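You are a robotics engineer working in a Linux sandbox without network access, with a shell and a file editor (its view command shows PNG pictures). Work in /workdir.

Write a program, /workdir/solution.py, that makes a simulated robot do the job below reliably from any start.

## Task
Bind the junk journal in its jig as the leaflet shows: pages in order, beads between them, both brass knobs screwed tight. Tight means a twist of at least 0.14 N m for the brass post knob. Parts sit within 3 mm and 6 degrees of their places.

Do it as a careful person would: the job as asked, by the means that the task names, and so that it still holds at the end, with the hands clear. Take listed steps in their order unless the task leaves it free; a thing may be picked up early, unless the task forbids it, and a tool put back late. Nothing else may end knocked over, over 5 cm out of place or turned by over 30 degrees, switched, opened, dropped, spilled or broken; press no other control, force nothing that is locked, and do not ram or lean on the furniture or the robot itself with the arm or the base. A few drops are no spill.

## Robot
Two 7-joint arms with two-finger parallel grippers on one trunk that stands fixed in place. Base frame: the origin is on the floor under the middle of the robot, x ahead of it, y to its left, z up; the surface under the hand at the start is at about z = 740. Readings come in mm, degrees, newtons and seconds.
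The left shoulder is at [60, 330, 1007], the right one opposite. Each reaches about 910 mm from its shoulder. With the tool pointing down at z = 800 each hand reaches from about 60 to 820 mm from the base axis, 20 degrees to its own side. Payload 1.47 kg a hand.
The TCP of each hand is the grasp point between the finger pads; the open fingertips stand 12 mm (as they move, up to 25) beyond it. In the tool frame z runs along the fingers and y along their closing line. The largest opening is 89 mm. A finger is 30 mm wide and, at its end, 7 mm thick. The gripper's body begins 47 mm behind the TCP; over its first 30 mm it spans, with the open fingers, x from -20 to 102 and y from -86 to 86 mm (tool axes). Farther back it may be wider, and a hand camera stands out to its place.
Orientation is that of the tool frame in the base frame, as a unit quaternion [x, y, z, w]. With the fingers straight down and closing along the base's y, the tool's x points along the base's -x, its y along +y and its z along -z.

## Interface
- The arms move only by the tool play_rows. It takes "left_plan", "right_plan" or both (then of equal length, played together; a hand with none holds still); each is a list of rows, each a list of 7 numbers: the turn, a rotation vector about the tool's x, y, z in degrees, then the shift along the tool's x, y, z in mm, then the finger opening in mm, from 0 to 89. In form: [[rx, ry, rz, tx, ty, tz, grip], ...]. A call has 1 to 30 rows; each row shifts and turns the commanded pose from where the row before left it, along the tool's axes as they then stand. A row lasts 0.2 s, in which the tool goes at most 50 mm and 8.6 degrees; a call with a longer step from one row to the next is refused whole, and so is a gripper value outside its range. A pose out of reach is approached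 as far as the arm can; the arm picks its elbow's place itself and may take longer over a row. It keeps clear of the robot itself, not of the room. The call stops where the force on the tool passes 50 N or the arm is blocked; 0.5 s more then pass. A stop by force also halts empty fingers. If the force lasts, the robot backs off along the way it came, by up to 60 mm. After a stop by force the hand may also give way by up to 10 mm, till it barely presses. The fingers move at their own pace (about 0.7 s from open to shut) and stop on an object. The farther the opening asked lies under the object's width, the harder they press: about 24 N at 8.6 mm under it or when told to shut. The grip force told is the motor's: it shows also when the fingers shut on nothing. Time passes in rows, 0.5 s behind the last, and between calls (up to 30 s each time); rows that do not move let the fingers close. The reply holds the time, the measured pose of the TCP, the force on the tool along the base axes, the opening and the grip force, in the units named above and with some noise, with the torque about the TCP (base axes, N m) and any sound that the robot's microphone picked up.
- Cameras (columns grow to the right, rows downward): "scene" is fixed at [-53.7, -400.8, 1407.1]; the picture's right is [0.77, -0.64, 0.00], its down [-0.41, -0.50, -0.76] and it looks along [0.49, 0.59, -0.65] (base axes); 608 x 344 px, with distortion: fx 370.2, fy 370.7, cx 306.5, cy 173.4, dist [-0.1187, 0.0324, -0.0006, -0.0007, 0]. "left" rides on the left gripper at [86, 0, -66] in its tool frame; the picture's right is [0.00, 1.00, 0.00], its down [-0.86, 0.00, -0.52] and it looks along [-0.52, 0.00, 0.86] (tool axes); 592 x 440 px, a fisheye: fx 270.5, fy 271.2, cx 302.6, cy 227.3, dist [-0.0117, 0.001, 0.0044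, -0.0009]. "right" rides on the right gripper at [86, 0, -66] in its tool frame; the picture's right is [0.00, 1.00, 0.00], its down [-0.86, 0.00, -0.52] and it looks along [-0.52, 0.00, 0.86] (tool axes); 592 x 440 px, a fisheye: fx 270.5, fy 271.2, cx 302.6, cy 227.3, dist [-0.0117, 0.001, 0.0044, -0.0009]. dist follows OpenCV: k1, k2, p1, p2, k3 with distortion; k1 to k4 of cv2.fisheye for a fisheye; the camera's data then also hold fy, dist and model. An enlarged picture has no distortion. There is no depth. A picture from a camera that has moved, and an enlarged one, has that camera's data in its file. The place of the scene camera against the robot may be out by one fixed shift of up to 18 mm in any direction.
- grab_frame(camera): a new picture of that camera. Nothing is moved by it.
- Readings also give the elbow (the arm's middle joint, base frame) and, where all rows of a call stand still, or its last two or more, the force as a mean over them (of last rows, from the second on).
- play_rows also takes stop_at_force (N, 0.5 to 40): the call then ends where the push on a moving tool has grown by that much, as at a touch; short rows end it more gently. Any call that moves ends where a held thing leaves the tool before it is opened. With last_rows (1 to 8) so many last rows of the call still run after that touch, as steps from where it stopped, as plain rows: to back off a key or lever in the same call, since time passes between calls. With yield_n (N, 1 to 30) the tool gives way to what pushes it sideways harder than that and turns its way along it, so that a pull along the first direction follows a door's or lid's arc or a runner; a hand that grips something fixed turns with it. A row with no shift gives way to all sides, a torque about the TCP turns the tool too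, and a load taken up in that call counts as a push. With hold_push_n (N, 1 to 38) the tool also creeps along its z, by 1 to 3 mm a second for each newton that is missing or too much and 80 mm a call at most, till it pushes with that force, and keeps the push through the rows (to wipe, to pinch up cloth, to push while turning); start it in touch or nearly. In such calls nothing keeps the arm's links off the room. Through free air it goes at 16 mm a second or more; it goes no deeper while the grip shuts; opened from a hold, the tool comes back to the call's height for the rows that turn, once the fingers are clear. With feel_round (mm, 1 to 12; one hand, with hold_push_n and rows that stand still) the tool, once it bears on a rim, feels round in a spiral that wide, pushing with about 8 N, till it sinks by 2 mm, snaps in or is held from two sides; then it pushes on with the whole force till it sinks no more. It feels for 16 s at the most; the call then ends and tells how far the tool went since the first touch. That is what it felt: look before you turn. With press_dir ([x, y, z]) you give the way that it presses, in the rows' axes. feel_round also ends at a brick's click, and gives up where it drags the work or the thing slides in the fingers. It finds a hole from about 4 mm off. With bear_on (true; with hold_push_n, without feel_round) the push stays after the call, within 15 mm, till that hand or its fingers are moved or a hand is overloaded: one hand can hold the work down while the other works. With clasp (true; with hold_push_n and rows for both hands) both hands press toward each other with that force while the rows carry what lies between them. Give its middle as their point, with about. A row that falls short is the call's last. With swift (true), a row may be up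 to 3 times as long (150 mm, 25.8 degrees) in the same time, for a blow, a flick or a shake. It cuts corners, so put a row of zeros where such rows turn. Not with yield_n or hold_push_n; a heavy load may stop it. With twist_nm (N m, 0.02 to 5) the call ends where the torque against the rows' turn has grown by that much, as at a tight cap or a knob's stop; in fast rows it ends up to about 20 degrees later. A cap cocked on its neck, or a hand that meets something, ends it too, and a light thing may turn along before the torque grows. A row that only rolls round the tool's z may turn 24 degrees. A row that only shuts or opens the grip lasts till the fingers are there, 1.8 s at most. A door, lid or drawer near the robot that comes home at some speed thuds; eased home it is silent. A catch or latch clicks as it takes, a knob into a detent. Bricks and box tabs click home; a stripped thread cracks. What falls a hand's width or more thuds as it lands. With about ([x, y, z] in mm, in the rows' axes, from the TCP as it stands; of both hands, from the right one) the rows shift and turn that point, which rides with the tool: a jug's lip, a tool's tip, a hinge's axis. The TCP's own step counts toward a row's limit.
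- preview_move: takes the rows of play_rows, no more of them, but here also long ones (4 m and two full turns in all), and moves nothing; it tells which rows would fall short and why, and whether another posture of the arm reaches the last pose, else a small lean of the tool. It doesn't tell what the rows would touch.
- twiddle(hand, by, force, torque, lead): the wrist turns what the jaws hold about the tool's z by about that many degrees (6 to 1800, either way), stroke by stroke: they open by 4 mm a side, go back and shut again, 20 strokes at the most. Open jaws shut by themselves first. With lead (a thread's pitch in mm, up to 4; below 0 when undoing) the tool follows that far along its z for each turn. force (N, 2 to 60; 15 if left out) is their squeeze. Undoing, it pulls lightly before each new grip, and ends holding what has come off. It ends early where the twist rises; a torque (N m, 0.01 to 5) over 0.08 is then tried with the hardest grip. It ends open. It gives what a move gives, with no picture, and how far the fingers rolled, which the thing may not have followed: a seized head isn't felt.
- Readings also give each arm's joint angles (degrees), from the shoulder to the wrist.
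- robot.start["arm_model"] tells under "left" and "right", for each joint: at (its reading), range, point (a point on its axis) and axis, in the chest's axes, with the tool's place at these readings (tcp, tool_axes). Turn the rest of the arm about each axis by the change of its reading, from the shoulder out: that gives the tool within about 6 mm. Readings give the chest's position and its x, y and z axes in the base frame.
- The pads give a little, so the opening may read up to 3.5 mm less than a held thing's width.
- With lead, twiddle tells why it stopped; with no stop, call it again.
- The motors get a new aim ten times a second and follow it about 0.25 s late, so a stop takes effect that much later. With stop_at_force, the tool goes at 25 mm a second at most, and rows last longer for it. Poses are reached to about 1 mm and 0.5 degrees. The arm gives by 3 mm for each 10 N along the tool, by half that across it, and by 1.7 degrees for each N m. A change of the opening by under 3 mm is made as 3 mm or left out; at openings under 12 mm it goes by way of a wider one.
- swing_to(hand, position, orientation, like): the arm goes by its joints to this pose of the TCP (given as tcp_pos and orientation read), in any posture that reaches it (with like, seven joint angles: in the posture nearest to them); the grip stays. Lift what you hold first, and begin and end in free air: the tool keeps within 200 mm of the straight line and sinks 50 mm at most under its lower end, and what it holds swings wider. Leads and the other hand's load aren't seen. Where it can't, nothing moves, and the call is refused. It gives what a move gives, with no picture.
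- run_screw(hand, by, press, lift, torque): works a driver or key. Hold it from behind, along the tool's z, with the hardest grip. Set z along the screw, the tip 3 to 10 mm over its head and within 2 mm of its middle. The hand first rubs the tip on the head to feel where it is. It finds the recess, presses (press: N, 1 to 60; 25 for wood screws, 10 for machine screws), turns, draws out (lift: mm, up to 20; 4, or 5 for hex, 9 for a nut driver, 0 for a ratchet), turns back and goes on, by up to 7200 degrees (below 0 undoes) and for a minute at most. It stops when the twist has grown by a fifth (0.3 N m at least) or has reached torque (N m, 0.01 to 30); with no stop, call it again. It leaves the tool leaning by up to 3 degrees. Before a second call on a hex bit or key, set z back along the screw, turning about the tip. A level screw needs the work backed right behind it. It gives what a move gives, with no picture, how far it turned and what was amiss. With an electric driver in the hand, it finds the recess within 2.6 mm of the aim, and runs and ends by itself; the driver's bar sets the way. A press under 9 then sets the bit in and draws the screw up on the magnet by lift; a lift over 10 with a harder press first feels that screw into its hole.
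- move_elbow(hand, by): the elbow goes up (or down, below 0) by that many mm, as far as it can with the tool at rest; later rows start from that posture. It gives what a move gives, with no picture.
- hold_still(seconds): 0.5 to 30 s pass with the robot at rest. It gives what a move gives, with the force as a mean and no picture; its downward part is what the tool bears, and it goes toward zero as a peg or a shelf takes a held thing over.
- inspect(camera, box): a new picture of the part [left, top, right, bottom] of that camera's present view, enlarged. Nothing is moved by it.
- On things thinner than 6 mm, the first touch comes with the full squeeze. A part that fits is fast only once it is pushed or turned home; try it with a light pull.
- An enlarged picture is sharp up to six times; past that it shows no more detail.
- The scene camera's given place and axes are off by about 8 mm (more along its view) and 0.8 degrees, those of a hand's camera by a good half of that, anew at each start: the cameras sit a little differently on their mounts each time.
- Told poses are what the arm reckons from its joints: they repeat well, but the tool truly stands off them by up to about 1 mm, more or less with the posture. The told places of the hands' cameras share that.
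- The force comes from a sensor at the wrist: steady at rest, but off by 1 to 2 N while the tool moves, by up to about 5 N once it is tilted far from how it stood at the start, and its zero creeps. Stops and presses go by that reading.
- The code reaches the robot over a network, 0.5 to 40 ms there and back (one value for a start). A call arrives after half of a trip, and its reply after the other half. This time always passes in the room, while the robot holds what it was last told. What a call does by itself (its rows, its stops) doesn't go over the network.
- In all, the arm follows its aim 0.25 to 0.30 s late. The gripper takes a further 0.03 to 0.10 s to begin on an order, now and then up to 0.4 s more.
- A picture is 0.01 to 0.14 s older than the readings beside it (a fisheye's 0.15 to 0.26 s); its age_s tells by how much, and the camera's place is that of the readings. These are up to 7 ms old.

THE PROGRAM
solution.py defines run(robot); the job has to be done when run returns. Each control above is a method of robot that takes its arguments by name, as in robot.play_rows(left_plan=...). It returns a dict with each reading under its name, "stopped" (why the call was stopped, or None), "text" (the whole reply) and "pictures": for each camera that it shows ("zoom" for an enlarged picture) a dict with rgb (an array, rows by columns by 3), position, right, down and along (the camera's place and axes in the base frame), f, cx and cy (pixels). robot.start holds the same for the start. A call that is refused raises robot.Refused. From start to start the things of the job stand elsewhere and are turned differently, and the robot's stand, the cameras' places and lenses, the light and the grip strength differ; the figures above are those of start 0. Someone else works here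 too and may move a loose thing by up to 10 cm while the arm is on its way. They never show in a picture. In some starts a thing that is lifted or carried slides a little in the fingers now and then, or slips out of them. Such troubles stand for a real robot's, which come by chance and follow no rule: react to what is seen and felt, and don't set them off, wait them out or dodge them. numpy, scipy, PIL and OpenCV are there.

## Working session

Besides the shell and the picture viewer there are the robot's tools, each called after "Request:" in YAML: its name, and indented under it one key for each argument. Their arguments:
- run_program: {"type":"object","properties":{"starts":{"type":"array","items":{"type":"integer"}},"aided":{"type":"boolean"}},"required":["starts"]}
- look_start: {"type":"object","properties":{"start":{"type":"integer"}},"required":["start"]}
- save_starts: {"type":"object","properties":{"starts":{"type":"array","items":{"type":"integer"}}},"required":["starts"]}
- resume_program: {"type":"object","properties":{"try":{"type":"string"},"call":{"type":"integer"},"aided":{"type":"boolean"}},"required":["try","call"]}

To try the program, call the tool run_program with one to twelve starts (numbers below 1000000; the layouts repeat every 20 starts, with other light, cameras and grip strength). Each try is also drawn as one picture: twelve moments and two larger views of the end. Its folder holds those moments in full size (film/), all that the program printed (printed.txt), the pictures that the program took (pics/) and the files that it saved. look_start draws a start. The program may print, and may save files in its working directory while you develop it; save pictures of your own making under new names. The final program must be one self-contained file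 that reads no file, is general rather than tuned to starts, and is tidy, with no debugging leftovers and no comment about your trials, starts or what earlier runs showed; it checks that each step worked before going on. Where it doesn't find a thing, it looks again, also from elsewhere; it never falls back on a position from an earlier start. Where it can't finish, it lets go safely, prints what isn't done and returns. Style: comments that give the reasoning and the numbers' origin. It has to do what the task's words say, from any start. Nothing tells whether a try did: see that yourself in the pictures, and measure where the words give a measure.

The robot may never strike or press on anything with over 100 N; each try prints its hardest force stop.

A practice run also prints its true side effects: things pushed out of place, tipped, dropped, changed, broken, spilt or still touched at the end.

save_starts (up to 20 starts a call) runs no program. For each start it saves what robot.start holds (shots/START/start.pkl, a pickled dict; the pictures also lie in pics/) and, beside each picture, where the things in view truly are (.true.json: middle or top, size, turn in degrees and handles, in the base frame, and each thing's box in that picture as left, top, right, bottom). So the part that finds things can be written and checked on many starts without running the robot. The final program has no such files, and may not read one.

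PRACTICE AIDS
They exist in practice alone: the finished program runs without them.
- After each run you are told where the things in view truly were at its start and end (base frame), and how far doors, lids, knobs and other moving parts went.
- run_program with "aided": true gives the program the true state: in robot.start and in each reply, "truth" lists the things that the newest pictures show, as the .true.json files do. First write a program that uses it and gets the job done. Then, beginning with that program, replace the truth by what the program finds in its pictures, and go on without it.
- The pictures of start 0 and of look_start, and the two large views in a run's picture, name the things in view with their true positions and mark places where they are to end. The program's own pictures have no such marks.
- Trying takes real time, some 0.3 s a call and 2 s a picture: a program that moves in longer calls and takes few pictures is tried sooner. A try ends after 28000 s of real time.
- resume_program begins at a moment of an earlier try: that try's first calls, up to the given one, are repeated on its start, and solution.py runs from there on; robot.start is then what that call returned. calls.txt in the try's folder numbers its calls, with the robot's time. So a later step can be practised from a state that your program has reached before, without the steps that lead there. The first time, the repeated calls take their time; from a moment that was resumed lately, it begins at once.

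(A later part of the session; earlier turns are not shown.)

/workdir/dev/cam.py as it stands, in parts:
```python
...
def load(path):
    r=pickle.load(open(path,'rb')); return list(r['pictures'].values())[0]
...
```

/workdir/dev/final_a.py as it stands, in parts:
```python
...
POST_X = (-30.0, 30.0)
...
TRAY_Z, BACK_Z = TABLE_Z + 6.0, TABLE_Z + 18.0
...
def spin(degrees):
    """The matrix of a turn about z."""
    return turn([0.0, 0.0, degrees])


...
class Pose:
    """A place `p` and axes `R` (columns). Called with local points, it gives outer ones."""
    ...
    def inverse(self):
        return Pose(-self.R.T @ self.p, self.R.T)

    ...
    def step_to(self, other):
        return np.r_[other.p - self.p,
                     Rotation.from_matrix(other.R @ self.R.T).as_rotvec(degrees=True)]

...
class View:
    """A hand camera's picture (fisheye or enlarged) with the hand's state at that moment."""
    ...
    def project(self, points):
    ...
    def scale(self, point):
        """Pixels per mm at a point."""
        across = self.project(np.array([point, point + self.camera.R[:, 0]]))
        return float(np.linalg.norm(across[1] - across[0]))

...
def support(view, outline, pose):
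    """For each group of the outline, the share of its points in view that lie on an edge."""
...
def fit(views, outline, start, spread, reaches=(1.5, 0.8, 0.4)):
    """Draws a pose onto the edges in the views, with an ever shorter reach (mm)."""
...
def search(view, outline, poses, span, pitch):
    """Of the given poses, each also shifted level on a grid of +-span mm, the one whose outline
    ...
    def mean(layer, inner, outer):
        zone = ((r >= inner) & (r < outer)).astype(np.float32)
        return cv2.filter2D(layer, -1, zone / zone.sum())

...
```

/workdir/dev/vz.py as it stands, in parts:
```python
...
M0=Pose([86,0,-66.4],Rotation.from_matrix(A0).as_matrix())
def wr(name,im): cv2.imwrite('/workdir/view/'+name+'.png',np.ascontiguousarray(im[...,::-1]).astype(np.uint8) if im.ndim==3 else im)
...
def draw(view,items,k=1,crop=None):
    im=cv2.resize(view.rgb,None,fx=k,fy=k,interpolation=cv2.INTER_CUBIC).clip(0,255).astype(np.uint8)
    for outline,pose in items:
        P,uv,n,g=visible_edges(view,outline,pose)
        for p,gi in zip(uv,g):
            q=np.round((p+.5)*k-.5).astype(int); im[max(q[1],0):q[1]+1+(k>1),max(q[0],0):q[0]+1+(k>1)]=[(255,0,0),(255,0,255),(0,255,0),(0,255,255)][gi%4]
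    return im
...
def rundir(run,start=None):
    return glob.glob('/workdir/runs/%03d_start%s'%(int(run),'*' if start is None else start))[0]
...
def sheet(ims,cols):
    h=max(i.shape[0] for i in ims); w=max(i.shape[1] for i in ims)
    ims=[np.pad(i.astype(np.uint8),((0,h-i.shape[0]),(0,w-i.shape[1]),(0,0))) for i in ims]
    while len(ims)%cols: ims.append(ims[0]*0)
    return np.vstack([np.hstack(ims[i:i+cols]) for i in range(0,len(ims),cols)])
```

View /workdir/view/a.png

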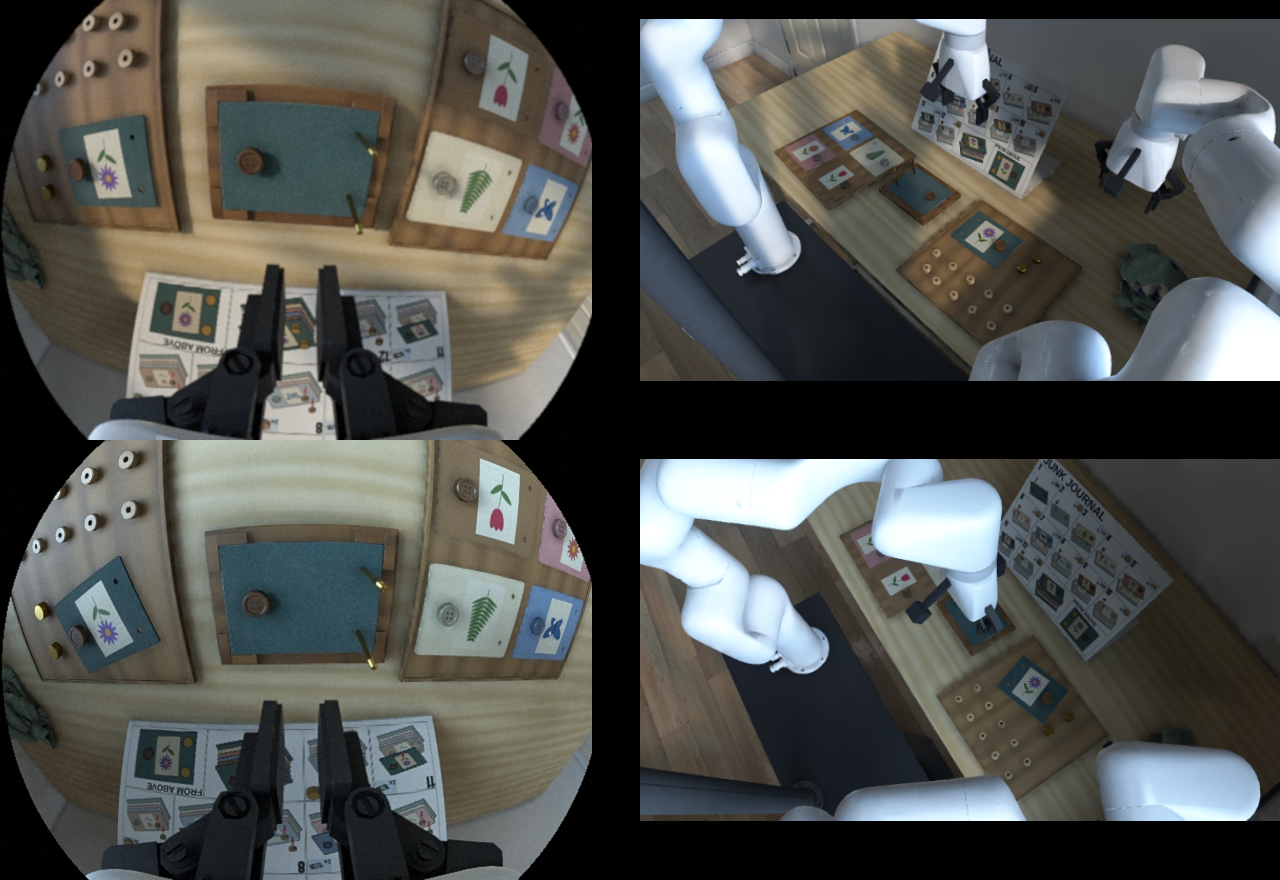

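```bash
cd /workdir/dev; cat > t.py <<'E'
from vz import *
d=rundir(53,34)
a=cv2.imread(sorted(glob.glob(d+'/film/*.png'))[-1])[...,::-1][40:210,260:440]
d=rundir(57,42)
b=cv2.imread(sorted(glob.glob(d+'/film/*.png'))[-1])[...,::-1][20:190,250:430]
wr('a',np.hstack([cv2.resize(np.clip(x*1.2,0,255),None,fx=3.6,fy=3.6,interpolation=cv2.INTER_CUBIC).clip(0,255) for x in (a,b)]))
E
python3 t.py
```

```text
(no output)
```

View /workdir/view/a.png

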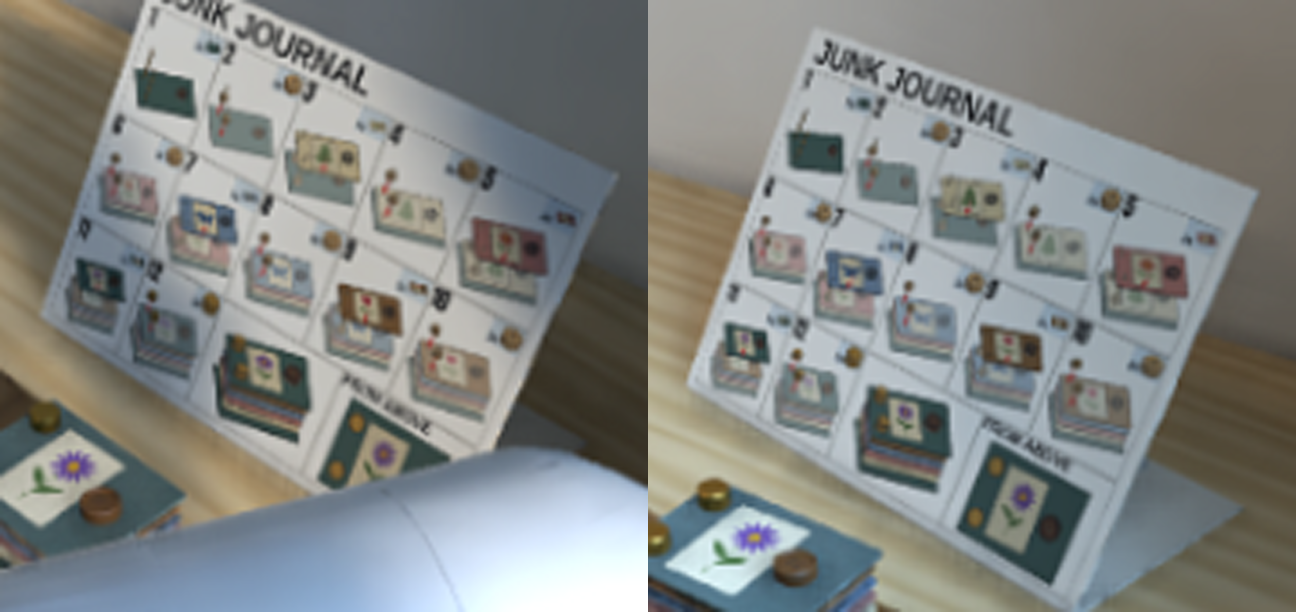

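Request:
run_program:
  starts: [100,101,103,105,106,108,110,112,114,115,117,119]

```text
start 100: the program ran to its end; ended at 1348 s after 746 calls; force stops 0; side effects: none; picture: runs/060_start100/film.png
truly, at the start (base frame, mm): spacer bead middle [272.0, 62.0, 750.0], turned -90.0 degrees; spacer bead middle [275.0, 23.0, 750.0], turned 11.0 degrees; cream journal page middle [428.0, 418.0, 751.0], turned -90.0 degrees; spacer bead middle [271.0, -42.0, 750.0], turned -90.0 degrees; spacer bead middle [271.0, -94.0, 750.0], turned -90.0 degrees; pink journal page middle [301.0, 568.0, 751.0], turned -90.0 degrees; spacer bead middle [284.0, -161.0, 750.0], turned 76.0 degrees; spacer bead middle [324.0, 61.0, 750.0], turned -90.0 degrees; blue journal page middle [429.0, 568.0, 751.0], turned -90.0 degrees; spacer bead middle [340.0, 3.0, 750.0], turned 151.0 degrees; spacer bead middle [323.0, -43.0, 750.0], turned -90.0 degrees; brown journal page middle [300.0, 418.0, 751.0], turned -90.0 degrees; spacer bead middle [323.0, -95.0, 750.0], turned -90.0 degrees; spacer bead middle [322.0, -147.0, 750.0], turned -90.0 degrees; front cover middle [436.0, 6.0, 753.0], turned -90.0 degrees; brass post knob middle [406.0, -119.0, 752.0], turned 90.0 degrees
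truly, at the end (base frame, mm): cream journal page middle [426.0, 221.0, 772.0], turned -90.0 degrees; pink journal page middle [426.0, 221.0, 784.0], turned -91.0 degrees; blue journal page middle [425.0, 221.0, 795.0], turned -91.0 degrees; brown journal page middle [424.0, 221.0, 806.0], turned -91.0 degrees; front cover middle [424.0, 221.0, 818.0], turned -92.0 degrees; brass post knob middle [456.0, 273.0, 821.0], turned -54.0 degrees; brass post knob middle [396.0, 274.0, 821.0], turned -56.0 degrees; back cover middle [425.0, 221.0, 788.0], turned -91.0 degrees; binding jig middle [425.0, 222.0, 749.0], turned -90.0 degrees; journal page board middle [368.0, 493.0, 744.0], turned -90.0 degrees; green t-shirt middle [576.0, -362.0, 772.0], its own corners (two of the hem, then the upper outer ends) [[581.0, -441.0, 741.0], [572.0, -369.0, 741.0], [674.0, -312.0, 741.0], [499.0, -417.0, 741.0]], the middle of its top edge [598.0, -278.0, 745.0], 20% lying open
bead 2 under the brown page: the bead slipped out of the fingers
The journal is bound and both knobs are tight.

start 101: the program ran to its end; ended at 1462 s after 798 calls; force stops 0; side effects: none; picture: runs/060_start101/film.png
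truly, at the start (base frame, mm): spacer bead middle [370.0, 60.0, 750.0], turned -90.0 degrees; spacer bead middle [370.0, 8.0, 750.0], turned -90.0 degrees; cream journal page middle [547.0, 449.0, 751.0], turned -85.0 degrees; spacer bead middle [370.0, -44.0, 750.0], turned -90.0 degrees; spacer bead middle [370.0, -96.0, 750.0], turned -90.0 degrees; pink journal page middle [406.0, 586.0, 751.0], turned -85.0 degrees; spacer bead middle [370.0, -148.0, 750.0], turned -90.0 degrees; spacer bead middle [422.0, 60.0, 750.0], turned -90.0 degrees; blue journal page middle [533.0, 598.0, 751.0], turned -85.0 degrees; spacer bead middle [422.0, 8.0, 750.0], turned -90.0 degrees; spacer bead middle [417.0, -27.0, 750.0], turned -54.0 degrees; brown journal page middle [420.0, 437.0, 751.0], turned -85.0 degrees; spacer bead middle [422.0, -96.0, 750.0], turned -90.0 degrees; spacer bead middle [422.0, -148.0, 750.0], turned -90.0 degrees; front cover middle [535.0, 5.0, 753.0], turned -90.0 degrees; brass post knob middle [505.0, -120.0, 752.0], turned 90.0 degrees
truly, at the end (base frame, mm): cream journal page middle [523.0, 221.0, 772.0], turned -93.0 degrees; pink journal page middle [525.0, 221.0, 784.0], turned -92.0 degrees; blue journal page middle [524.0, 221.0, 795.0], turned -93.0 degrees; brown journal page middle [524.0, 221.0, 806.0], turned -92.0 degrees; front cover middle [523.0, 221.0, 818.0], turned -93.0 degrees; brass post knob middle [496.0, 275.0, 821.0], turned -77.0 degrees; brass post knob middle [556.0, 272.0, 821.0], turned -83.0 degrees; back cover middle [524.0, 222.0, 788.0], turned -92.0 degrees; binding jig middle [524.0, 221.0, 749.0], turned -92.0 degrees; journal page board middle [480.0, 518.0, 744.0], turned -85.0 degrees
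bead 1 under the brown page: the bead slipped out of the fingers
the brown page: the posts do not show
the brown page: the posts do not show
the brown page: the posts do not show
The journal is bound and both knobs are tight.

start 103: the program ran to its end; ended at 1432 s after 768 calls; force stops 0; side effects: none; picture: runs/060_start103/film.png
truly, at the start (base frame, mm): spacer bead middle [320.0, 10.0, 750.0], turned -90.0 degrees; spacer bead middle [310.0, -33.0, 750.0], turned -95.0 degrees; cream journal page middle [486.0, 402.0, 751.0], turned -85.0 degrees; spacer bead middle [320.0, -94.0, 750.0], turned -90.0 degrees; spacer bead middle [320.0, -146.0, 750.0], turned -90.0 degrees; pink journal page middle [346.0, 541.0, 751.0], turned -85.0 degrees; spacer bead middle [320.0, -198.0, 750.0], turned -90.0 degrees; spacer bead middle [361.0, 23.0, 750.0], turned 136.0 degrees; blue journal page middle [474.0, 552.0, 751.0], turned -85.0 degrees; spacer bead middle [372.0, -42.0, 750.0], turned -90.0 degrees; spacer bead middle [372.0, -94.0, 750.0], turned -90.0 degrees; brown journal page middle [359.0, 392.0, 751.0], turned -85.0 degrees; spacer bead middle [372.0, -146.0, 750.0], turned -90.0 degrees; spacer bead middle [372.0, -198.0, 750.0], turned -90.0 degrees; front cover middle [485.0, -45.0, 753.0], turned -90.0 degrees; brass post knob middle [455.0, -170.0, 752.0], turned 90.0 degrees
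truly, at the end (base frame, mm): cream journal page middle [474.0, 170.0, 772.0], turned -93.0 degrees; pink journal page middle [475.0, 170.0, 784.0], turned -93.0 degrees; blue journal page middle [474.0, 170.0, 795.0], turned -94.0 degrees; brown journal page middle [475.0, 170.0, 806.0], turned -93.0 degrees; front cover middle [474.0, 170.0, 818.0], turned -94.0 degrees; brass post knob middle [447.0, 224.0, 821.0], turned -81.0 degrees; brass post knob middle [507.0, 221.0, 821.0], turned -19.0 degrees; journal page board middle [420.0, 472.0, 744.0], turned -85.0 degrees; back cover middle [474.0, 170.0, 788.0], turned -93.0 degrees; binding jig middle [474.0, 170.0, 749.0], turned -92.0 degrees
bead 2 under the brown page: the bead is no longer where it was
the front cover: the posts do not show
the front cover: the posts do not show
The journal is bound and both knobs are tight.

start 105: the program ran to its end; ended at 1846 s after 987 calls; force stops 0; side effects: none; picture: runs/060_start105/film.png
truly, at the start (base frame, mm): spacer bead middle [320.0, -90.0, 750.0], turned -90.0 degrees; spacer bead middle [336.0, -157.0, 750.0], turned -122.0 degrees; cream journal page middle [464.0, 281.0, 751.0], turned -88.0 degrees; spacer bead middle [320.0, -194.0, 750.0], turned -90.0 degrees; spacer bead middle [320.0, -246.0, 750.0], turned -90.0 degrees; pink journal page middle [331.0, 427.0, 751.0], turned -88.0 degrees; spacer bead middle [320.0, -298.0, 750.0], turned -90.0 degrees; spacer bead middle [385.0, -94.0, 750.0], turned -74.0 degrees; blue journal page middle [459.0, 431.0, 751.0], turned -88.0 degrees; spacer bead middle [372.0, -142.0, 750.0], turned -90.0 degrees; spacer bead middle [372.0, -194.0, 750.0], turned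 -90.0 degrees; brown journal page middle [336.0, 277.0, 751.0], turned -88.0 degrees; spacer bead middle [372.0, -246.0, 750.0], turned -90.0 degrees; spacer bead middle [368.0, -279.0, 750.0], turned -177.0 degrees; front cover middle [484.0, -179.0, 753.0], turned -179.0 degrees; brass post knob middle [474.0, -268.0, 752.0], turned -152.0 degrees
truly, at the end (base frame, mm): cream journal page middle [477.0, 70.0, 772.0], turned -91.0 degrees; pink journal page middle [477.0, 70.0, 784.0], turned -91.0 degrees; blue journal page middle [477.0, 70.0, 795.0], turned -91.0 degrees; brown journal page middle [477.0, 70.0, 806.0], turned -92.0 degrees; front cover middle [476.0, 71.0, 818.0], turned -93.0 degrees; brass post knob middle [508.0, 122.0, 821.0], turned 78.0 degrees; brass post knob middle [448.0, 124.0, 821.0], turned 31.0 degrees; journal page board middle [401.0, 354.0, 744.0], turned -88.0 degrees
the front cover: the front cover caught on the post
the front cover: the front cover no longer sits square in the fingers
the front cover: the front cover no longer sits square in the fingers
knob 2: the knob is no longer where it was
knob 2: the knob is no longer where it was
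knob 2: the knob is no longer where it was
The journal is bound and both knobs are tight.

start 106: the program ran to its end; ended at 1280 s after 687 calls; force stops 0; side effects: none; picture: runs/060_start106/film.png
truly, at the start (base frame, mm): spacer bead middle [322.0, -38.0, 750.0], turned -90.0 degrees; spacer bead middle [322.0, -90.0, 750.0], turned -90.0 degrees; cream journal page middle [494.0, 368.0, 751.0], turned -80.0 degrees; spacer bead middle [321.0, -142.0, 750.0], turned -90.0 degrees; spacer bead middle [321.0, -194.0, 750.0], turned -90.0 degrees; pink journal page middle [342.0, 495.0, 751.0], turned -80.0 degrees; spacer bead middle [321.0, -246.0, 750.0], turned -90.0 degrees; spacer bead middle [362.0, -22.0, 750.0], turned -6.0 degrees; blue journal page middle [468.0, 516.0, 751.0], turned -80.0 degrees; spacer bead middle [362.0, -102.0, 750.0], turned 167.0 degrees; spacer bead middle [373.0, -142.0, 750.0], turned -90.0 degrees; brown journal page middle [367.0, 347.0, 751.0], turned -80.0 degrees; spacer bead middle [373.0, -194.0, 750.0], turned -90.0 degrees; spacer bead middle [373.0, -246.0, 750.0], turned -90.0 degrees; front cover middle [487.0, -94.0, 753.0], turned -90.0 degrees; brass post knob middle [456.0, -218.0, 752.0], turned 90.0 degrees
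truly, at the end (base frame, mm): cream journal page middle [476.0, 121.0, 772.0], turned -91.0 degrees; pink journal page middle [477.0, 121.0, 784.0], turned -91.0 degrees; blue journal page middle [476.0, 120.0, 795.0], turned -91.0 degrees; brown journal page middle [476.0, 120.0, 806.0], turned -91.0 degrees; front cover middle [475.0, 121.0, 818.0], turned -92.0 degrees; brass post knob middle [447.0, 174.0, 821.0], turned -84.0 degrees; brass post knob middle [507.0, 172.0, 821.0], turned -76.0 degrees; journal page board middle [422.0, 432.0, 744.0], turned -80.0 degrees; back cover middle [476.0, 121.0, 788.0], turned -91.0 degrees; binding jig middle [476.0, 121.0, 749.0], turned -91.0 degrees
The journal is bound and both knobs are tight.

start 108: the program ran to its end; ended at 1327 s after 721 calls; force stops 0; side effects: none; picture: runs/060_start108/film.png
truly, at the start (base frame, mm): spacer bead middle [320.0, -40.0, 750.0], turned -90.0 degrees; spacer bead middle [320.0, -92.0, 750.0], turned -90.0 degrees; cream journal page middle [494.0, 321.0, 751.0], turned -91.0 degrees; spacer bead middle [320.0, -144.0, 750.0], turned -90.0 degrees; spacer bead middle [320.0, -196.0, 750.0], turned -90.0 degrees; pink journal page middle [369.0, 473.0, 751.0], turned -91.0 degrees; spacer bead middle [320.0, -248.0, 750.0], turned -90.0 degrees; spacer bead middle [371.0, -25.0, 750.0], turned -45.0 degrees; blue journal page middle [497.0, 471.0, 751.0], turned -91.0 degrees; spacer bead middle [372.0, -92.0, 750.0], turned -90.0 degrees; spacer bead middle [372.0, -144.0, 750.0], turned -90.0 degrees; brown journal page middle [366.0, 323.0, 751.0], turned -91.0 degrees; spacer bead middle [368.0, -182.0, 750.0], turned -156.0 degrees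; spacer bead middle [372.0, -248.0, 750.0], turned -90.0 degrees; front cover middle [485.0, -95.0, 753.0], turned -90.0 degrees; brass post knob middle [455.0, -220.0, 752.0], turned 90.0 degrees
truly, at the end (base frame, mm): cream journal page middle [475.0, 120.0, 772.0], turned -91.0 degrees; pink journal page middle [475.0, 120.0, 784.0], turned -91.0 degrees; blue journal page middle [476.0, 120.0, 795.0], turned -91.0 degrees; brown journal page middle [476.0, 120.0, 806.0], turned -91.0 degrees; front cover middle [475.0, 121.0, 818.0], turned -92.0 degrees; brass post knob middle [446.0, 173.0, 821.0], turned -90.0 degrees; brass post knob middle [506.0, 172.0, 821.0], turned -134.0 degrees; journal page board middle [435.0, 397.0, 744.0], turned -91.0 degrees; back cover middle [476.0, 121.0, 788.0], turned -91.0 degrees; binding jig middle [476.0, 121.0, 749.0], turned -90.0 degrees
knob 1: the knob no longer sits square in the fingers
The journal is bound and both knobs are tight.

start 110: the program ran to its end; ended at 1246 s after 660 calls; force stops 0; side effects: none; picture: runs/060_start110/film.png
truly, at the start (base frame, mm): spacer bead middle [320.0, 10.0, 750.0], turned -90.0 degrees; spacer bead middle [320.0, -42.0, 750.0], turned -90.0 degrees; cream journal page middle [487.0, 358.0, 751.0], turned -91.0 degrees; spacer bead middle [320.0, -94.0, 750.0], turned -90.0 degrees; spacer bead middle [320.0, -146.0, 750.0], turned -90.0 degrees; pink journal page middle [363.0, 511.0, 751.0], turned -91.0 degrees; spacer bead middle [320.0, -198.0, 750.0], turned -90.0 degrees; spacer bead middle [372.0, 10.0, 750.0], turned -90.0 degrees; blue journal page middle [491.0, 508.0, 751.0], turned -91.0 degrees; spacer bead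 middle [372.0, -42.0, 750.0], turned -90.0 degrees; spacer bead middle [372.0, -94.0, 750.0], turned -90.0 degrees; brown journal page middle [359.0, 361.0, 751.0], turned -91.0 degrees; spacer bead middle [372.0, -146.0, 750.0], turned -90.0 degrees; spacer bead middle [372.0, -198.0, 750.0], turned -90.0 degrees; front cover middle [485.0, -65.0, 753.0], turned -73.0 degrees; brass post knob middle [455.0, -170.0, 752.0], turned 90.0 degrees
truly, at the end (base frame, mm): cream journal page middle [474.0, 171.0, 772.0], turned -91.0 degrees; pink journal page middle [474.0, 171.0, 784.0], turned -91.0 degrees; blue journal page middle [474.0, 170.0, 795.0], turned -92.0 degrees; brown journal page middle [474.0, 170.0, 806.0], turned -92.0 degrees; front cover middle [474.0, 171.0, 818.0], turned -93.0 degrees; brass post knob middle [505.0, 222.0, 821.0], turned -1.0 degrees; brass post knob middle [445.0, 223.0, 821.0], turned -19.0 degrees; journal page board middle [429.0, 435.0, 744.0], turned -91.0 degrees; back cover middle [474.0, 171.0, 788.0], turned -91.0 degrees; binding jig middle [474.0, 171.0, 749.0], turned -91.0 degrees
The journal is bound and both knobs are tight.

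start 112: the program ran to its end; ended at 1442 s after 809 calls; force stops 0; side effects: none; picture: runs/060_start112/film.png
truly, at the start (base frame, mm): spacer bead middle [254.0, 57.0, 750.0], turned -88.0 degrees; spacer bead middle [240.0, -1.0, 750.0], turned 28.0 degrees; cream journal page middle [435.0, 433.0, 751.0], turned -92.0 degrees; spacer bead middle [258.0, -47.0, 750.0], turned -88.0 degrees; spacer bead middle [260.0, -99.0, 750.0], turned -88.0 degrees; pink journal page middle [311.0, 586.0, 751.0], turned -92.0 degrees; spacer bead middle [262.0, -136.0, 750.0], turned 110.0 degrees; spacer bead middle [306.0, 59.0, 750.0], turned -88.0 degrees; blue journal page middle [439.0, 583.0, 751.0], turned -92.0 degrees; spacer bead middle [308.0, 7.0, 750.0], turned -88.0 degrees; spacer bead middle [310.0, -45.0, 750.0], turned -88.0 degrees; brown journal page middle [307.0, 436.0, 751.0], turned -92.0 degrees; spacer bead middle [312.0, -97.0, 750.0], turned -88.0 degrees; spacer bead middle [314.0, -149.0, 750.0], turned -88.0 degrees; front cover middle [421.0, 9.0, 753.0], turned -88.0 degrees; brass post knob middle [396.0, -117.0, 752.0], turned 92.0 degrees
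truly, at the end (base frame, mm): cream journal page middle [425.0, 220.0, 772.0], turned -92.0 degrees; pink journal page middle [425.0, 220.0, 784.0], turned -92.0 degrees; blue journal page middle [425.0, 220.0, 795.0], turned -92.0 degrees; brown journal page middle [425.0, 220.0, 806.0], turned -92.0 degrees; front cover middle [424.0, 220.0, 818.0], turned -93.0 degrees; brass post knob middle [397.0, 273.0, 821.0], turned -51.0 degrees; brass post knob middle [457.0, 271.0, 821.0], turned 72.0 degrees; back cover middle [425.0, 220.0, 788.0], turned -92.0 degrees; binding jig middle [425.0, 220.0, 749.0], turned -92.0 degrees; journal page board middle [377.0, 509.0, 744.0], turned -92.0 degrees; green t-shirt middle [576.0, -362.0, 772.0], its own corners (two of the hem, then the upper outer ends) [[581.0, -441.0, 741.0], [572.0, -369.0, 741.0], [674.0, -312.0, 741.0], [499.0, -417.0, 741.0]], the middle of its top edge [598.0, -278.0, 745.0], 20% lying open
bead 2 under the pink page: the bead is no longer where it was
knob 2: the knob slipped out of the fingers
The journal is bound and both knobs are tight.

start 114: the program ran to its end; ended at 1276 s after 699 calls; force stops 1, the hardest at 50 N; side effects: none; picture: runs/060_start114/film.png
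truly, at the start (base frame, mm): spacer bead middle [277.0, 36.0, 750.0], turned -103.0 degrees; spacer bead middle [269.0, -3.0, 750.0], turned -89.0 degrees; cream journal page middle [435.0, 411.0, 751.0], turned -93.0 degrees; spacer bead middle [269.0, -55.0, 750.0], turned -89.0 degrees; spacer bead middle [270.0, -107.0, 750.0], turned -89.0 degrees; pink journal page middle [315.0, 568.0, 751.0], turned -93.0 degrees; spacer bead middle [271.0, -159.0, 750.0], turned -89.0 degrees; spacer bead middle [320.0, 50.0, 750.0], turned -89.0 degrees; blue journal page middle [442.0, 561.0, 751.0], turned -93.0 degrees; spacer bead middle [321.0, -2.0, 750.0], turned -89.0 degrees; spacer bead middle [321.0, -54.0, 750.0], turned -89.0 degrees; brown journal page middle [307.0, 418.0, 751.0], turned -93.0 degrees; spacer bead middle [322.0, -106.0, 750.0], turned -89.0 degrees; spacer bead middle [323.0, -158.0, 750.0], turned -89.0 degrees; front cover middle [434.0, -4.0, 753.0], turned -89.0 degrees; brass post knob middle [423.0, -119.0, 752.0], turned -52.0 degrees
truly, at the end (base frame, mm): cream journal page middle [425.0, 221.0, 772.0], turned -91.0 degrees; pink journal page middle [426.0, 221.0, 784.0], turned -91.0 degrees; blue journal page middle [425.0, 221.0, 795.0], turned -91.0 degrees; brown journal page middle [425.0, 221.0, 806.0], turned -92.0 degrees; front cover middle [424.0, 221.0, 818.0], turned -92.0 degrees; brass post knob middle [396.0, 274.0, 821.0], turned 151.0 degrees; brass post knob middle [456.0, 272.0, 821.0], turned 3.0 degrees; back cover middle [425.0, 221.0, 788.0], turned -91.0 degrees; binding jig middle [425.0, 221.0, 749.0], turned -91.0 degrees; journal page board middle [379.0, 489.0, 744.0], turned -93.0 degrees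; green t-shirt middle [576.0, -362.0, 772.0], its own corners (two of the hem, then the upper outer ends) [[581.0, -441.0, 741.0], [572.0, -369.0, 741.0], [674.0, -312.0, 741.0], [499.0, -417.0, 741.0]], the middle of its top edge [598.0, -278.0, 745.0], 20% lying open
bead 2 under the pink page: the bead is no longer where it was
The journal is bound and both knobs are tight.

start 115: the program ran to its end; ended at 1276 s after 688 calls; force stops 0; side effects: none; picture: runs/060_start115/film.png
truly, at the start (base frame, mm): spacer bead middle [316.0, 54.0, 750.0], turned -89.0 degrees; spacer bead middle [317.0, 2.0, 750.0], turned -89.0 degrees; cream journal page middle [500.0, 442.0, 751.0], turned -84.0 degrees; spacer bead middle [318.0, -50.0, 750.0], turned -89.0 degrees; spacer bead middle [319.0, -102.0, 750.0], turned -89.0 degrees; pink journal page middle [358.0, 578.0, 751.0], turned -84.0 degrees; spacer bead middle [320.0, -154.0, 750.0], turned -89.0 degrees; spacer bead middle [351.0, 69.0, 750.0], turned -28.0 degrees; blue journal page middle [485.0, 591.0, 751.0], turned -84.0 degrees; spacer bead middle [369.0, 3.0, 750.0], turned -89.0 degrees; spacer bead middle [370.0, -49.0, 750.0], turned -89.0 degrees; brown journal page middle [373.0, 429.0, 751.0], turned -84.0 degrees; spacer bead middle [360.0, -110.0, 750.0], turned -86.0 degrees; spacer bead middle [372.0, -153.0, 750.0], turned -89.0 degrees; front cover middle [482.0, 2.0, 753.0], turned -89.0 degrees; brass post knob middle [439.0, -118.0, 752.0], turned -116.0 degrees
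truly, at the end (base frame, mm): cream journal page middle [475.0, 221.0, 772.0], turned -91.0 degrees; pink journal page middle [476.0, 221.0, 784.0], turned -91.0 degrees; blue journal page middle [475.0, 221.0, 795.0], turned -91.0 degrees; brown journal page middle [475.0, 221.0, 806.0], turned -91.0 degrees; front cover middle [475.0, 221.0, 818.0], turned -92.0 degrees; brass post knob middle [506.0, 272.0, 821.0], turned 98.0 degrees; brass post knob middle [446.0, 274.0, 821.0], turned 35.0 degrees; back cover middle [475.0, 221.0, 788.0], turned -91.0 degrees; binding jig middle [475.0, 221.0, 749.0], turned -91.0 degrees; journal page board middle [433.0, 510.0, 744.0], turned -84.0 degrees
The journal is bound and both knobs are tight.

start 117: the program ran to its end; ended at 1260 s after 691 calls; force stops 0; side effects: none; picture: runs/060_start117/film.png
truly, at the start (base frame, mm): spacer bead middle [270.0, 110.0, 750.0], turned -90.0 degrees; spacer bead middle [270.0, 58.0, 750.0], turned -90.0 degrees; cream journal page middle [415.0, 494.0, 751.0], turned -97.0 degrees; spacer bead middle [270.0, 6.0, 750.0], turned -90.0 degrees; spacer bead middle [285.0, -41.0, 750.0], turned 49.0 degrees; pink journal page middle [305.0, 658.0, 751.0], turned -97.0 degrees; spacer bead middle [270.0, -98.0, 750.0], turned -90.0 degrees; spacer bead middle [322.0, 110.0, 750.0], turned -90.0 degrees; blue journal page middle [432.0, 643.0, 751.0], turned -97.0 degrees; spacer bead middle [317.0, 47.0, 750.0], turned 96.0 degrees; spacer bead middle [322.0, 6.0, 750.0], turned -90.0 degrees; brown journal page middle [288.0, 509.0, 751.0], turned -97.0 degrees; spacer bead middle [322.0, -46.0, 750.0], turned -90.0 degrees; spacer bead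 middle [333.0, -84.0, 750.0], turned 87.0 degrees; front cover middle [435.0, 55.0, 753.0], turned -90.0 degrees; brass post knob middle [405.0, -70.0, 752.0], turned 90.0 degrees
truly, at the end (base frame, mm): cream journal page middle [426.0, 272.0, 772.0], turned -91.0 degrees; pink journal page middle [426.0, 271.0, 784.0], turned -91.0 degrees; blue journal page middle [426.0, 272.0, 795.0], turned -91.0 degrees; brown journal page middle [426.0, 272.0, 806.0], turned -91.0 degrees; front cover middle [425.0, 272.0, 818.0], turned -92.0 degrees; brass post knob middle [397.0, 324.0, 821.0], turned 12.0 degrees; brass post knob middle [457.0, 323.0, 821.0], turned 1.0 degrees; back cover middle [426.0, 272.0, 788.0], turned -91.0 degrees; binding jig middle [426.0, 272.0, 749.0], turned -90.0 degrees; green t-shirt middle [576.0, -312.0, 772.0], its own corners (two of the hem, then the upper outer ends) [[581.0, -391.0, 741.0], [572.0, -319.0, 741.0], [674.0, -262.0, 741.0], [499.0, -367.0, 741.0]], the middle of its top edge [598.0, -228.0, 745.0], 20% lying open; journal page board middle [364.0, 576.0, 744.0], turned -97.0 degrees
The journal is bound and both knobs are tight.

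start 119: the program ran to its end; ended at 1216 s after 651 calls; force stops 0; side effects: none; picture: runs/060_start119/film.png
truly, at the start (base frame, mm): spacer bead middle [252.0, 64.0, 750.0], turned -144.0 degrees; spacer bead middle [270.0, 8.0, 750.0], turned -90.0 degrees; cream journal page middle [418.0, 444.0, 751.0], turned -89.0 degrees; spacer bead middle [270.0, -44.0, 750.0], turned -90.0 degrees; spacer bead middle [270.0, -96.0, 750.0], turned -90.0 degrees; pink journal page middle [288.0, 592.0, 751.0], turned -89.0 degrees; spacer bead middle [261.0, -157.0, 750.0], turned -53.0 degrees; spacer bead middle [322.0, 60.0, 750.0], turned -90.0 degrees; blue journal page middle [416.0, 594.0, 751.0], turned -89.0 degrees; spacer bead middle [322.0, 8.0, 750.0], turned -90.0 degrees; spacer bead middle [322.0, -44.0, 750.0], turned -90.0 degrees; brown journal page middle [290.0, 442.0, 751.0], turned -89.0 degrees; spacer bead middle [306.0, -102.0, 750.0], turned 33.0 degrees; spacer bead middle [322.0, -148.0, 750.0], turned -90.0 degrees; front cover middle [435.0, 5.0, 753.0], turned -90.0 degrees; brass post knob middle [405.0, -120.0, 752.0], turned 90.0 degrees
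truly, at the end (base frame, mm): cream journal page middle [425.0, 222.0, 772.0], turned -93.0 degrees; pink journal page middle [425.0, 222.0, 784.0], turned -93.0 degrees; blue journal page middle [425.0, 222.0, 795.0], turned -93.0 degrees; brown journal page middle [425.0, 222.0, 806.0], turned -94.0 degrees; front cover middle [424.0, 222.0, 818.0], turned -94.0 degrees; brass post knob middle [458.0, 272.0, 821.0], turned -48.0 degrees; brass post knob middle [398.0, 276.0, 821.0], turned -81.0 degrees; back cover middle [425.0, 222.0, 788.0], turned -93.0 degrees; binding jig middle [425.0, 222.0, 749.0], turned -93.0 degrees; journal page board middle [357.0, 518.0, 744.0], turned -89.0 degrees; green t-shirt middle [576.0, -362.0, 772.0], its own corners (two of the hem, then the upper outer ends) [[581.0, -441.0, 741.0], [572.0, -369.0, 741.0], [674.0, -312.0, 741.0], [499.0, -417.0, 741.0]], the middle of its top edge [598.0, -278.0, 745.0], 20% lying open
The journal is bound and both knobs are tight.
```

```bash
cd /workdir/runs; ls 060_start101 060_start101/pics | head -30; ls 060_start101/pics | wc -l; head -5 060_start114/calls.txt; grep -n -i "stop\|limit\|force" 060_start114/calls.txt | head; cat 060_start114/printed.txt
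```

```text
060_start101:
calls.txt
film
film.png
pics
printed.txt
solution.py

060_start101/pics:
000_left.json
000_left.png
000_right.json
000_right.png
000_scene.json
000_scene.png
007_left.json
007_left.png
009_zoom.json
009_zoom.png
015_zoom.json
015_zoom.png
021_zoom.json
021_zoom.png
026_zoom.json
026_zoom.png
030_zoom.json
030_zoom.png
035_zoom.json
035_zoom.png
040_zoom.json
318
1 8.4 s move_elbow
2 10.3 s play_rows
3 13.7 s play_rows
4 14.5 s move_elbow
5 14.5 s grab_frame
bead 2 under the pink page: the bead is no longer where it was
The journal is bound and both knobs are tight.
```

```bash
cd /workdir/runs; cat 060_start101/pics/009_zoom.json; echo; python3 - <<'E'
import json,glob,numpy as np
for s in (101,103):
    out=[]
    for f in sorted(glob.glob(f'/workdir/runs/060_start{s}/pics/*_zoom.json')):
        j=json.load(open(f)); p=np.array(j['position']); r=np.array(j['right'])
        out.append((f[-13:-10],p.round().astype(int).tolist(),round(j['f'])))
    print(s,[o for o in out if 915<o[1][2]<945 and 380<int(o[0])<620 and abs(o[1][1]-(285 if s==101 else 235))<40])
E
```

```text
{"position": [360.4, 506.3, 996.3], "right": [-0.798, 0.6026, -0.0013], "down": [0.5148, 0.6828, 0.5184], "along": [0.3134, 0.4131, -0.8551], "f": 697.6, "cx": 280.8, "cy": 490.1, "age_s": 0.261}
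101 [('405', [490, 248, 927], 1420), ('419', [525, 266, 930], 487), ('430', [525, 266, 930], 490), ('450', [525, 266, 930], 487), ('464', [525, 266, 930], 488), ('487', [524, 266, 930], 488), ('503', [525, 266, 930], 487), ('530', [525, 267, 929], 488), ('545', [525, 267, 929], 380), ('573', [431, 249, 926], 1536), ('598', [491, 248, 928], 1504), ('611', [525, 266, 930], 486)]
103 [('386', [475, 217, 930], 466), ('406', [441, 199, 927], 1314), ('419', [476, 217, 930], 468), ('435', [476, 217, 929], 342), ('462', [382, 199, 926], 1428), ('486', [441, 199, 927], 1430), ('501', [474, 216, 930], 469), ('511', [476, 216, 930], 466), ('532', [476, 216, 930], 468), ('543', [476, 217, 930], 469), ('564', [476, 217, 929], 464), ('574', [476, 216, 930], 469), ('593', [476, 216, 929], 304)]
```

```bash
cd /workdir/dev; cat > t.py <<'E'
from vz import *
ims=[]
for s,ks in ((101,(419,430,450,464,487,503,530,545)),(103,(501,511,532,543,564,574,593))):
    for k in ks:
        im=cv2.imread(f'/workdir/runs/060_start{s}/pics/{k:03d}_zoom.png')[...,::-1]
        print(im.shape)
        im=cv2.resize(im,(330,330),interpolation=cv2.INTER_AREA).copy(); cv2.putText(im,f'{s}:{k}',(4,18),0,.6,(255,255,0),2); ims.append(im)
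wr('a',sheet(ims,4))
E
python3 t.py | sort | uniq -c
```

```text
     15 (592, 592, 3)
```

View /workdir/view/a.png

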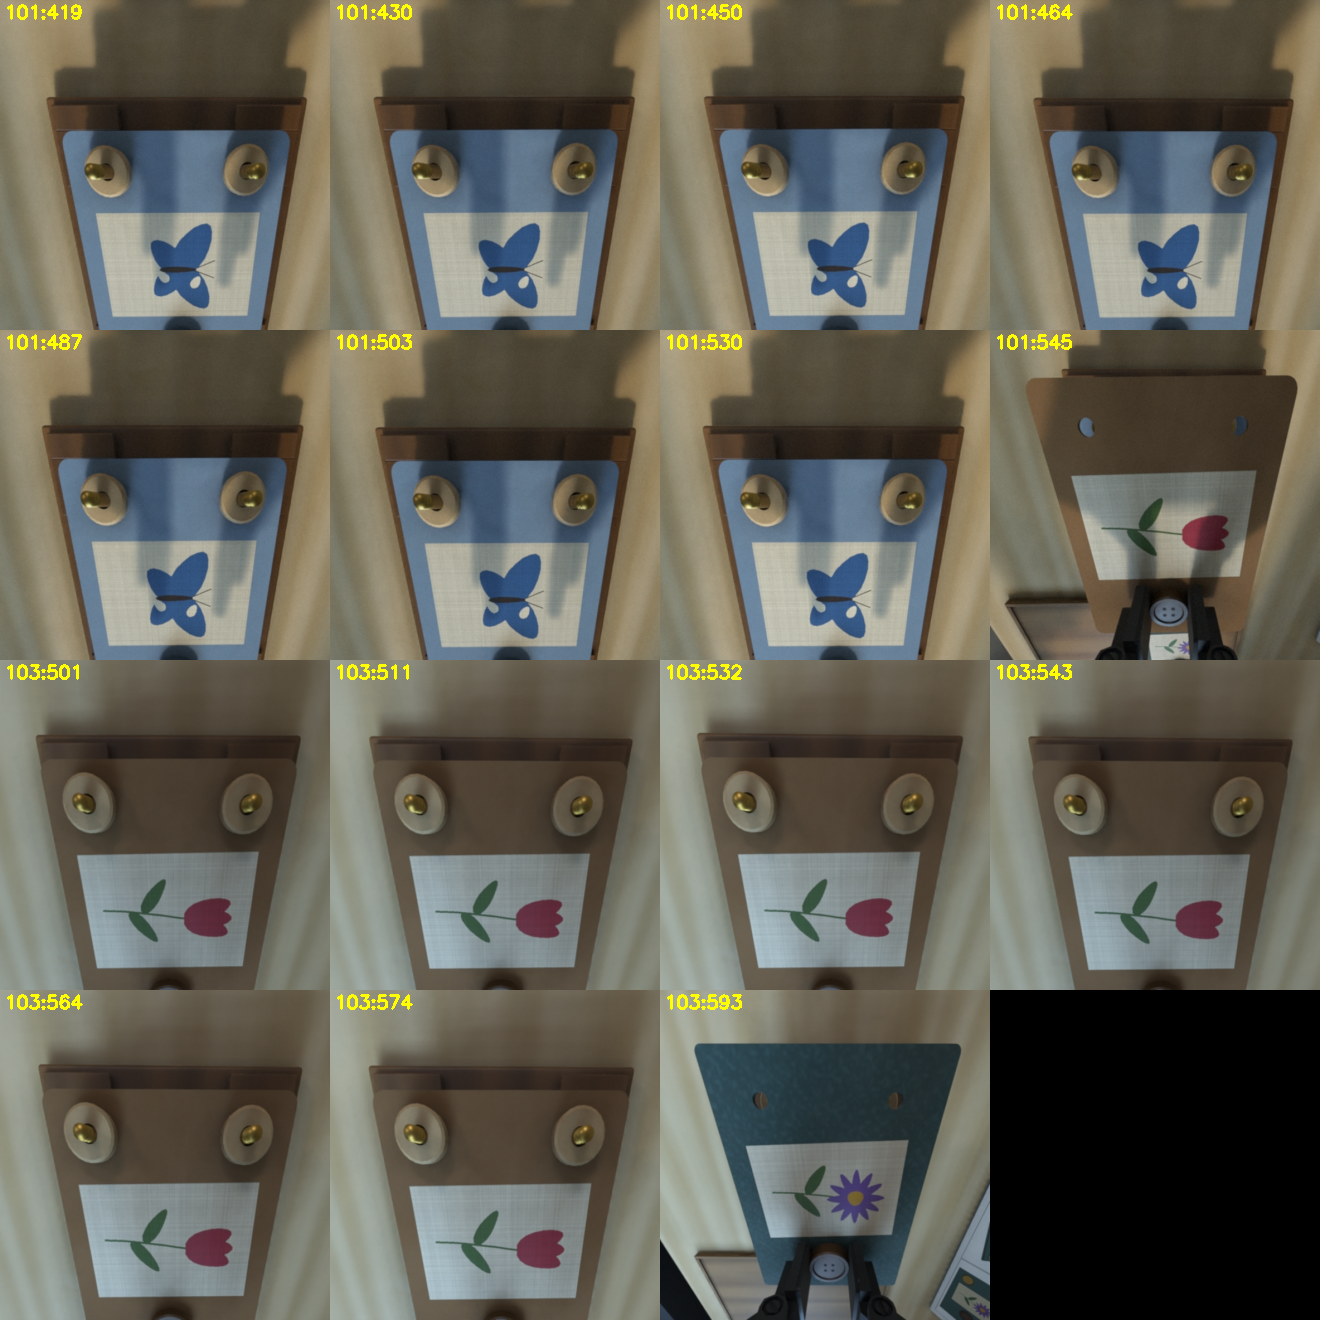

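```bash
cd /workdir/dev; cat >> vz.py <<'E'
def picview(d,k,opening=27.0,mount=None):
    import json
    f=glob.glob('%s/pics/%03d_*.json'%(d,k))[0]; j=json.load(open(f)); j['rgb']=cv2.imread(f[:-5]+'.png')[...,::-1].copy()
    cam=Pose(j['position'],Rotation.from_matrix(np.array([j[a] for a in ('right','down','along')]).T).as_matrix())
    return View(j,cam@M0.inverse(),opening,M0 if mount is None else mount)
E
cat > t.py <<'E'
from vz import *
import re
ims=[]
for s,ks,bare,xy,yaw in ((101,(419,430,450,464,487,503,530),19.5,(524,273),-2),(103,(501,511,532,543,564,574),8.5,(476,222),-2)):
    for k in ks:
        v=picview(rundir(60,s),k); ol=partial(posts_outline,bare=bare)
        jig=Pose([*xy,BACK_Z],spin(yaw))
        st=search(v,ol,[Pose(jig.p+[0,0,dz],spin(a)@jig.R) for a in range(-4,5) for dz in (-4,-2,0,2,4)],10,.5)
        p=fit([v],ol,st,(3,3,3,0,0,3),(.9,.6,.4))
        print(s,k,jig.step_to(p),support(v,ol,p), round(v.scale(p([0,0,64])),1))
        if k in (419,530,501,574):
            im=draw(v,[(ol,p)],3)
            for x in POST_X:
                c=(v.project(p([[x,0,60]]))[0]*3).astype(int); ims.append(im[c[1]-150:c[1]+150,c[0]-150:c[0]+150])
wr('a',sheet(ims,4))
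P=[];Q=[]
for d in glob.glob('/workdir/runs/05[37]_*'):
    for l in open(d+'/log.txt'):
        m=re.match(r'#(\d+)\s+(posts?) \[([^\]]*)\] \[([^\]]*)\]',l)
        if m: (P if m[2]=='posts' else Q).append((d[-7:],m[1],np.array(m[3].split(),float),np.array(m[4].split(),float)))
print(len(P),np.sort([p[3].reshape(2,2).mean(1).min() for p in P])[:30]); print(len(Q),np.sort([q[3].mean() for q in Q])[:30])
for p in sorted(P,key=lambda p:p[3].reshape(2,2).mean(1).min())[:10]: print(*p)
print(np.percentile(np.abs([p[2] for p in P]),[50,90,99,100],axis=0))
E
python3 t.py
```

```text
101 419 [-3.18 -5.07 -4.5   0.    0.    2.15] [0.62 0.96 0.91 0.5 ] 5.1
101 430 [-3.03 -5.03 -4.52  0.    0.    2.15] [0.62 0.96 0.88 0.46] 5.1
101 450 [-3.26 -5.2  -4.54  0.    0.    2.13] [0.66 0.96 0.84 0.5 ] 5.1
101 464 [-2.94 -5.28 -4.68  0.    0.    2.12] [0.66 0.96 0.91 0.46] 5.1
101 487 [-3.21 -5.06 -4.65  0.    0.    2.2 ] [0.66 1.   0.97 0.46] 5.1
101 503 [-2.83 -5.05 -4.43  0.    0.    2.18] [0.69 0.96 0.91 0.5 ] 5.1
101 530 [-3.03 -5.1  -4.61  0.    0.    2.17] [0.66 0.96 0.91 0.5 ] 5.1
103 501 [-2.17  2.06 -0.42  0.    0.    1.69] [0.91 0.92 0.69 0.96] 5.3
103 511 [-1.71  2.2  -2.45  0.    0.    2.01] [0.97 0.75 0.66 0.96] 5.1
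103 532 [-1.68  2.17 -2.6   0.    0.    1.99] [0.97 0.71 0.72 0.96] 5.2
103 543 [-2.35  2.35 -0.25  0.    0.    1.71] [0.94 0.92 0.69 0.96] 5.3
103 564 [-2.18  2.22 -0.52  0.    0.    1.67] [0.91 0.88 0.69 0.96] 5.3
103 574 [-1.47  2.2  -2.46  0.    0.    1.98] [0.97 0.75 0.69 0.96] 5.2
135 [0.49 0.5  0.52 0.54 0.56 0.56 0.56 0.57 0.6  0.62 0.62 0.63 0.63 0.64 0.64 0.64 0.66 0.66 0.66 0.66 0.67 0.67 0.68 0.69 0.69 0.69 0.7  0.71 0.71 0.71]
288 [0.75 0.75 0.75 0.75 0.75 0.77 0.77 0.78 0.78 0.78 0.78 0.78 0.78 0.79 0.79 0.79 0.79 0.79 0.79 0.79 0.79 0.79 0.79 0.79 0.79 0.79 0.79 0.79 0.79 0.79]
start32 510 [ 0.06 -0.1   0.    0.    0.    0.01] [0.88 1.   0.69 0.29]
start32 389 [ 0.45 -0.19  0.    0.    0.   -0.16] [0.75 0.25 0.59 1.  ]
start39 336 [0.69 0.21 0.   0.   0.   0.04] [0.84 0.96 0.78 0.25]
start33 443 [ 0.65 -0.07  0.    0.    0.   -0.12] [0.88 0.92 0.84 0.25]
start39 258 [ 0.54 -0.11  0.    0.    0.   -0.01] [0.94 1.   0.84 0.29]
start49 288 [ 0.77 -0.03  0.    0.    0.   -0.06] [0.88 0.25 0.59 1.  ]
start25 395 [ 0.19 -0.47  0.    0.    0.    0.  ] [0.59 0.54 0.75 1.  ]
start33 284 [ 0.65 -0.53  0.    0.    0.    0.02] [0.81 0.33 0.72 1.  ]
start39 94 [ 0.56 -0.31  0.    0.    0.    0.44] [0.94 1.   0.78 0.42]
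start23 328 [ 0.8   0.1   0.    0.    0.   -0.01] [0.62 0.92 0.91 0.33]
[[0.25 0.18 0.   0.   0.   0.07]
 [0.68 0.39 0.   0.   0.   0.23]
 [0.84 0.51 0.   0.   0.   0.39]
 [1.02 0.53 0.   0.   0.   0.44]]
```

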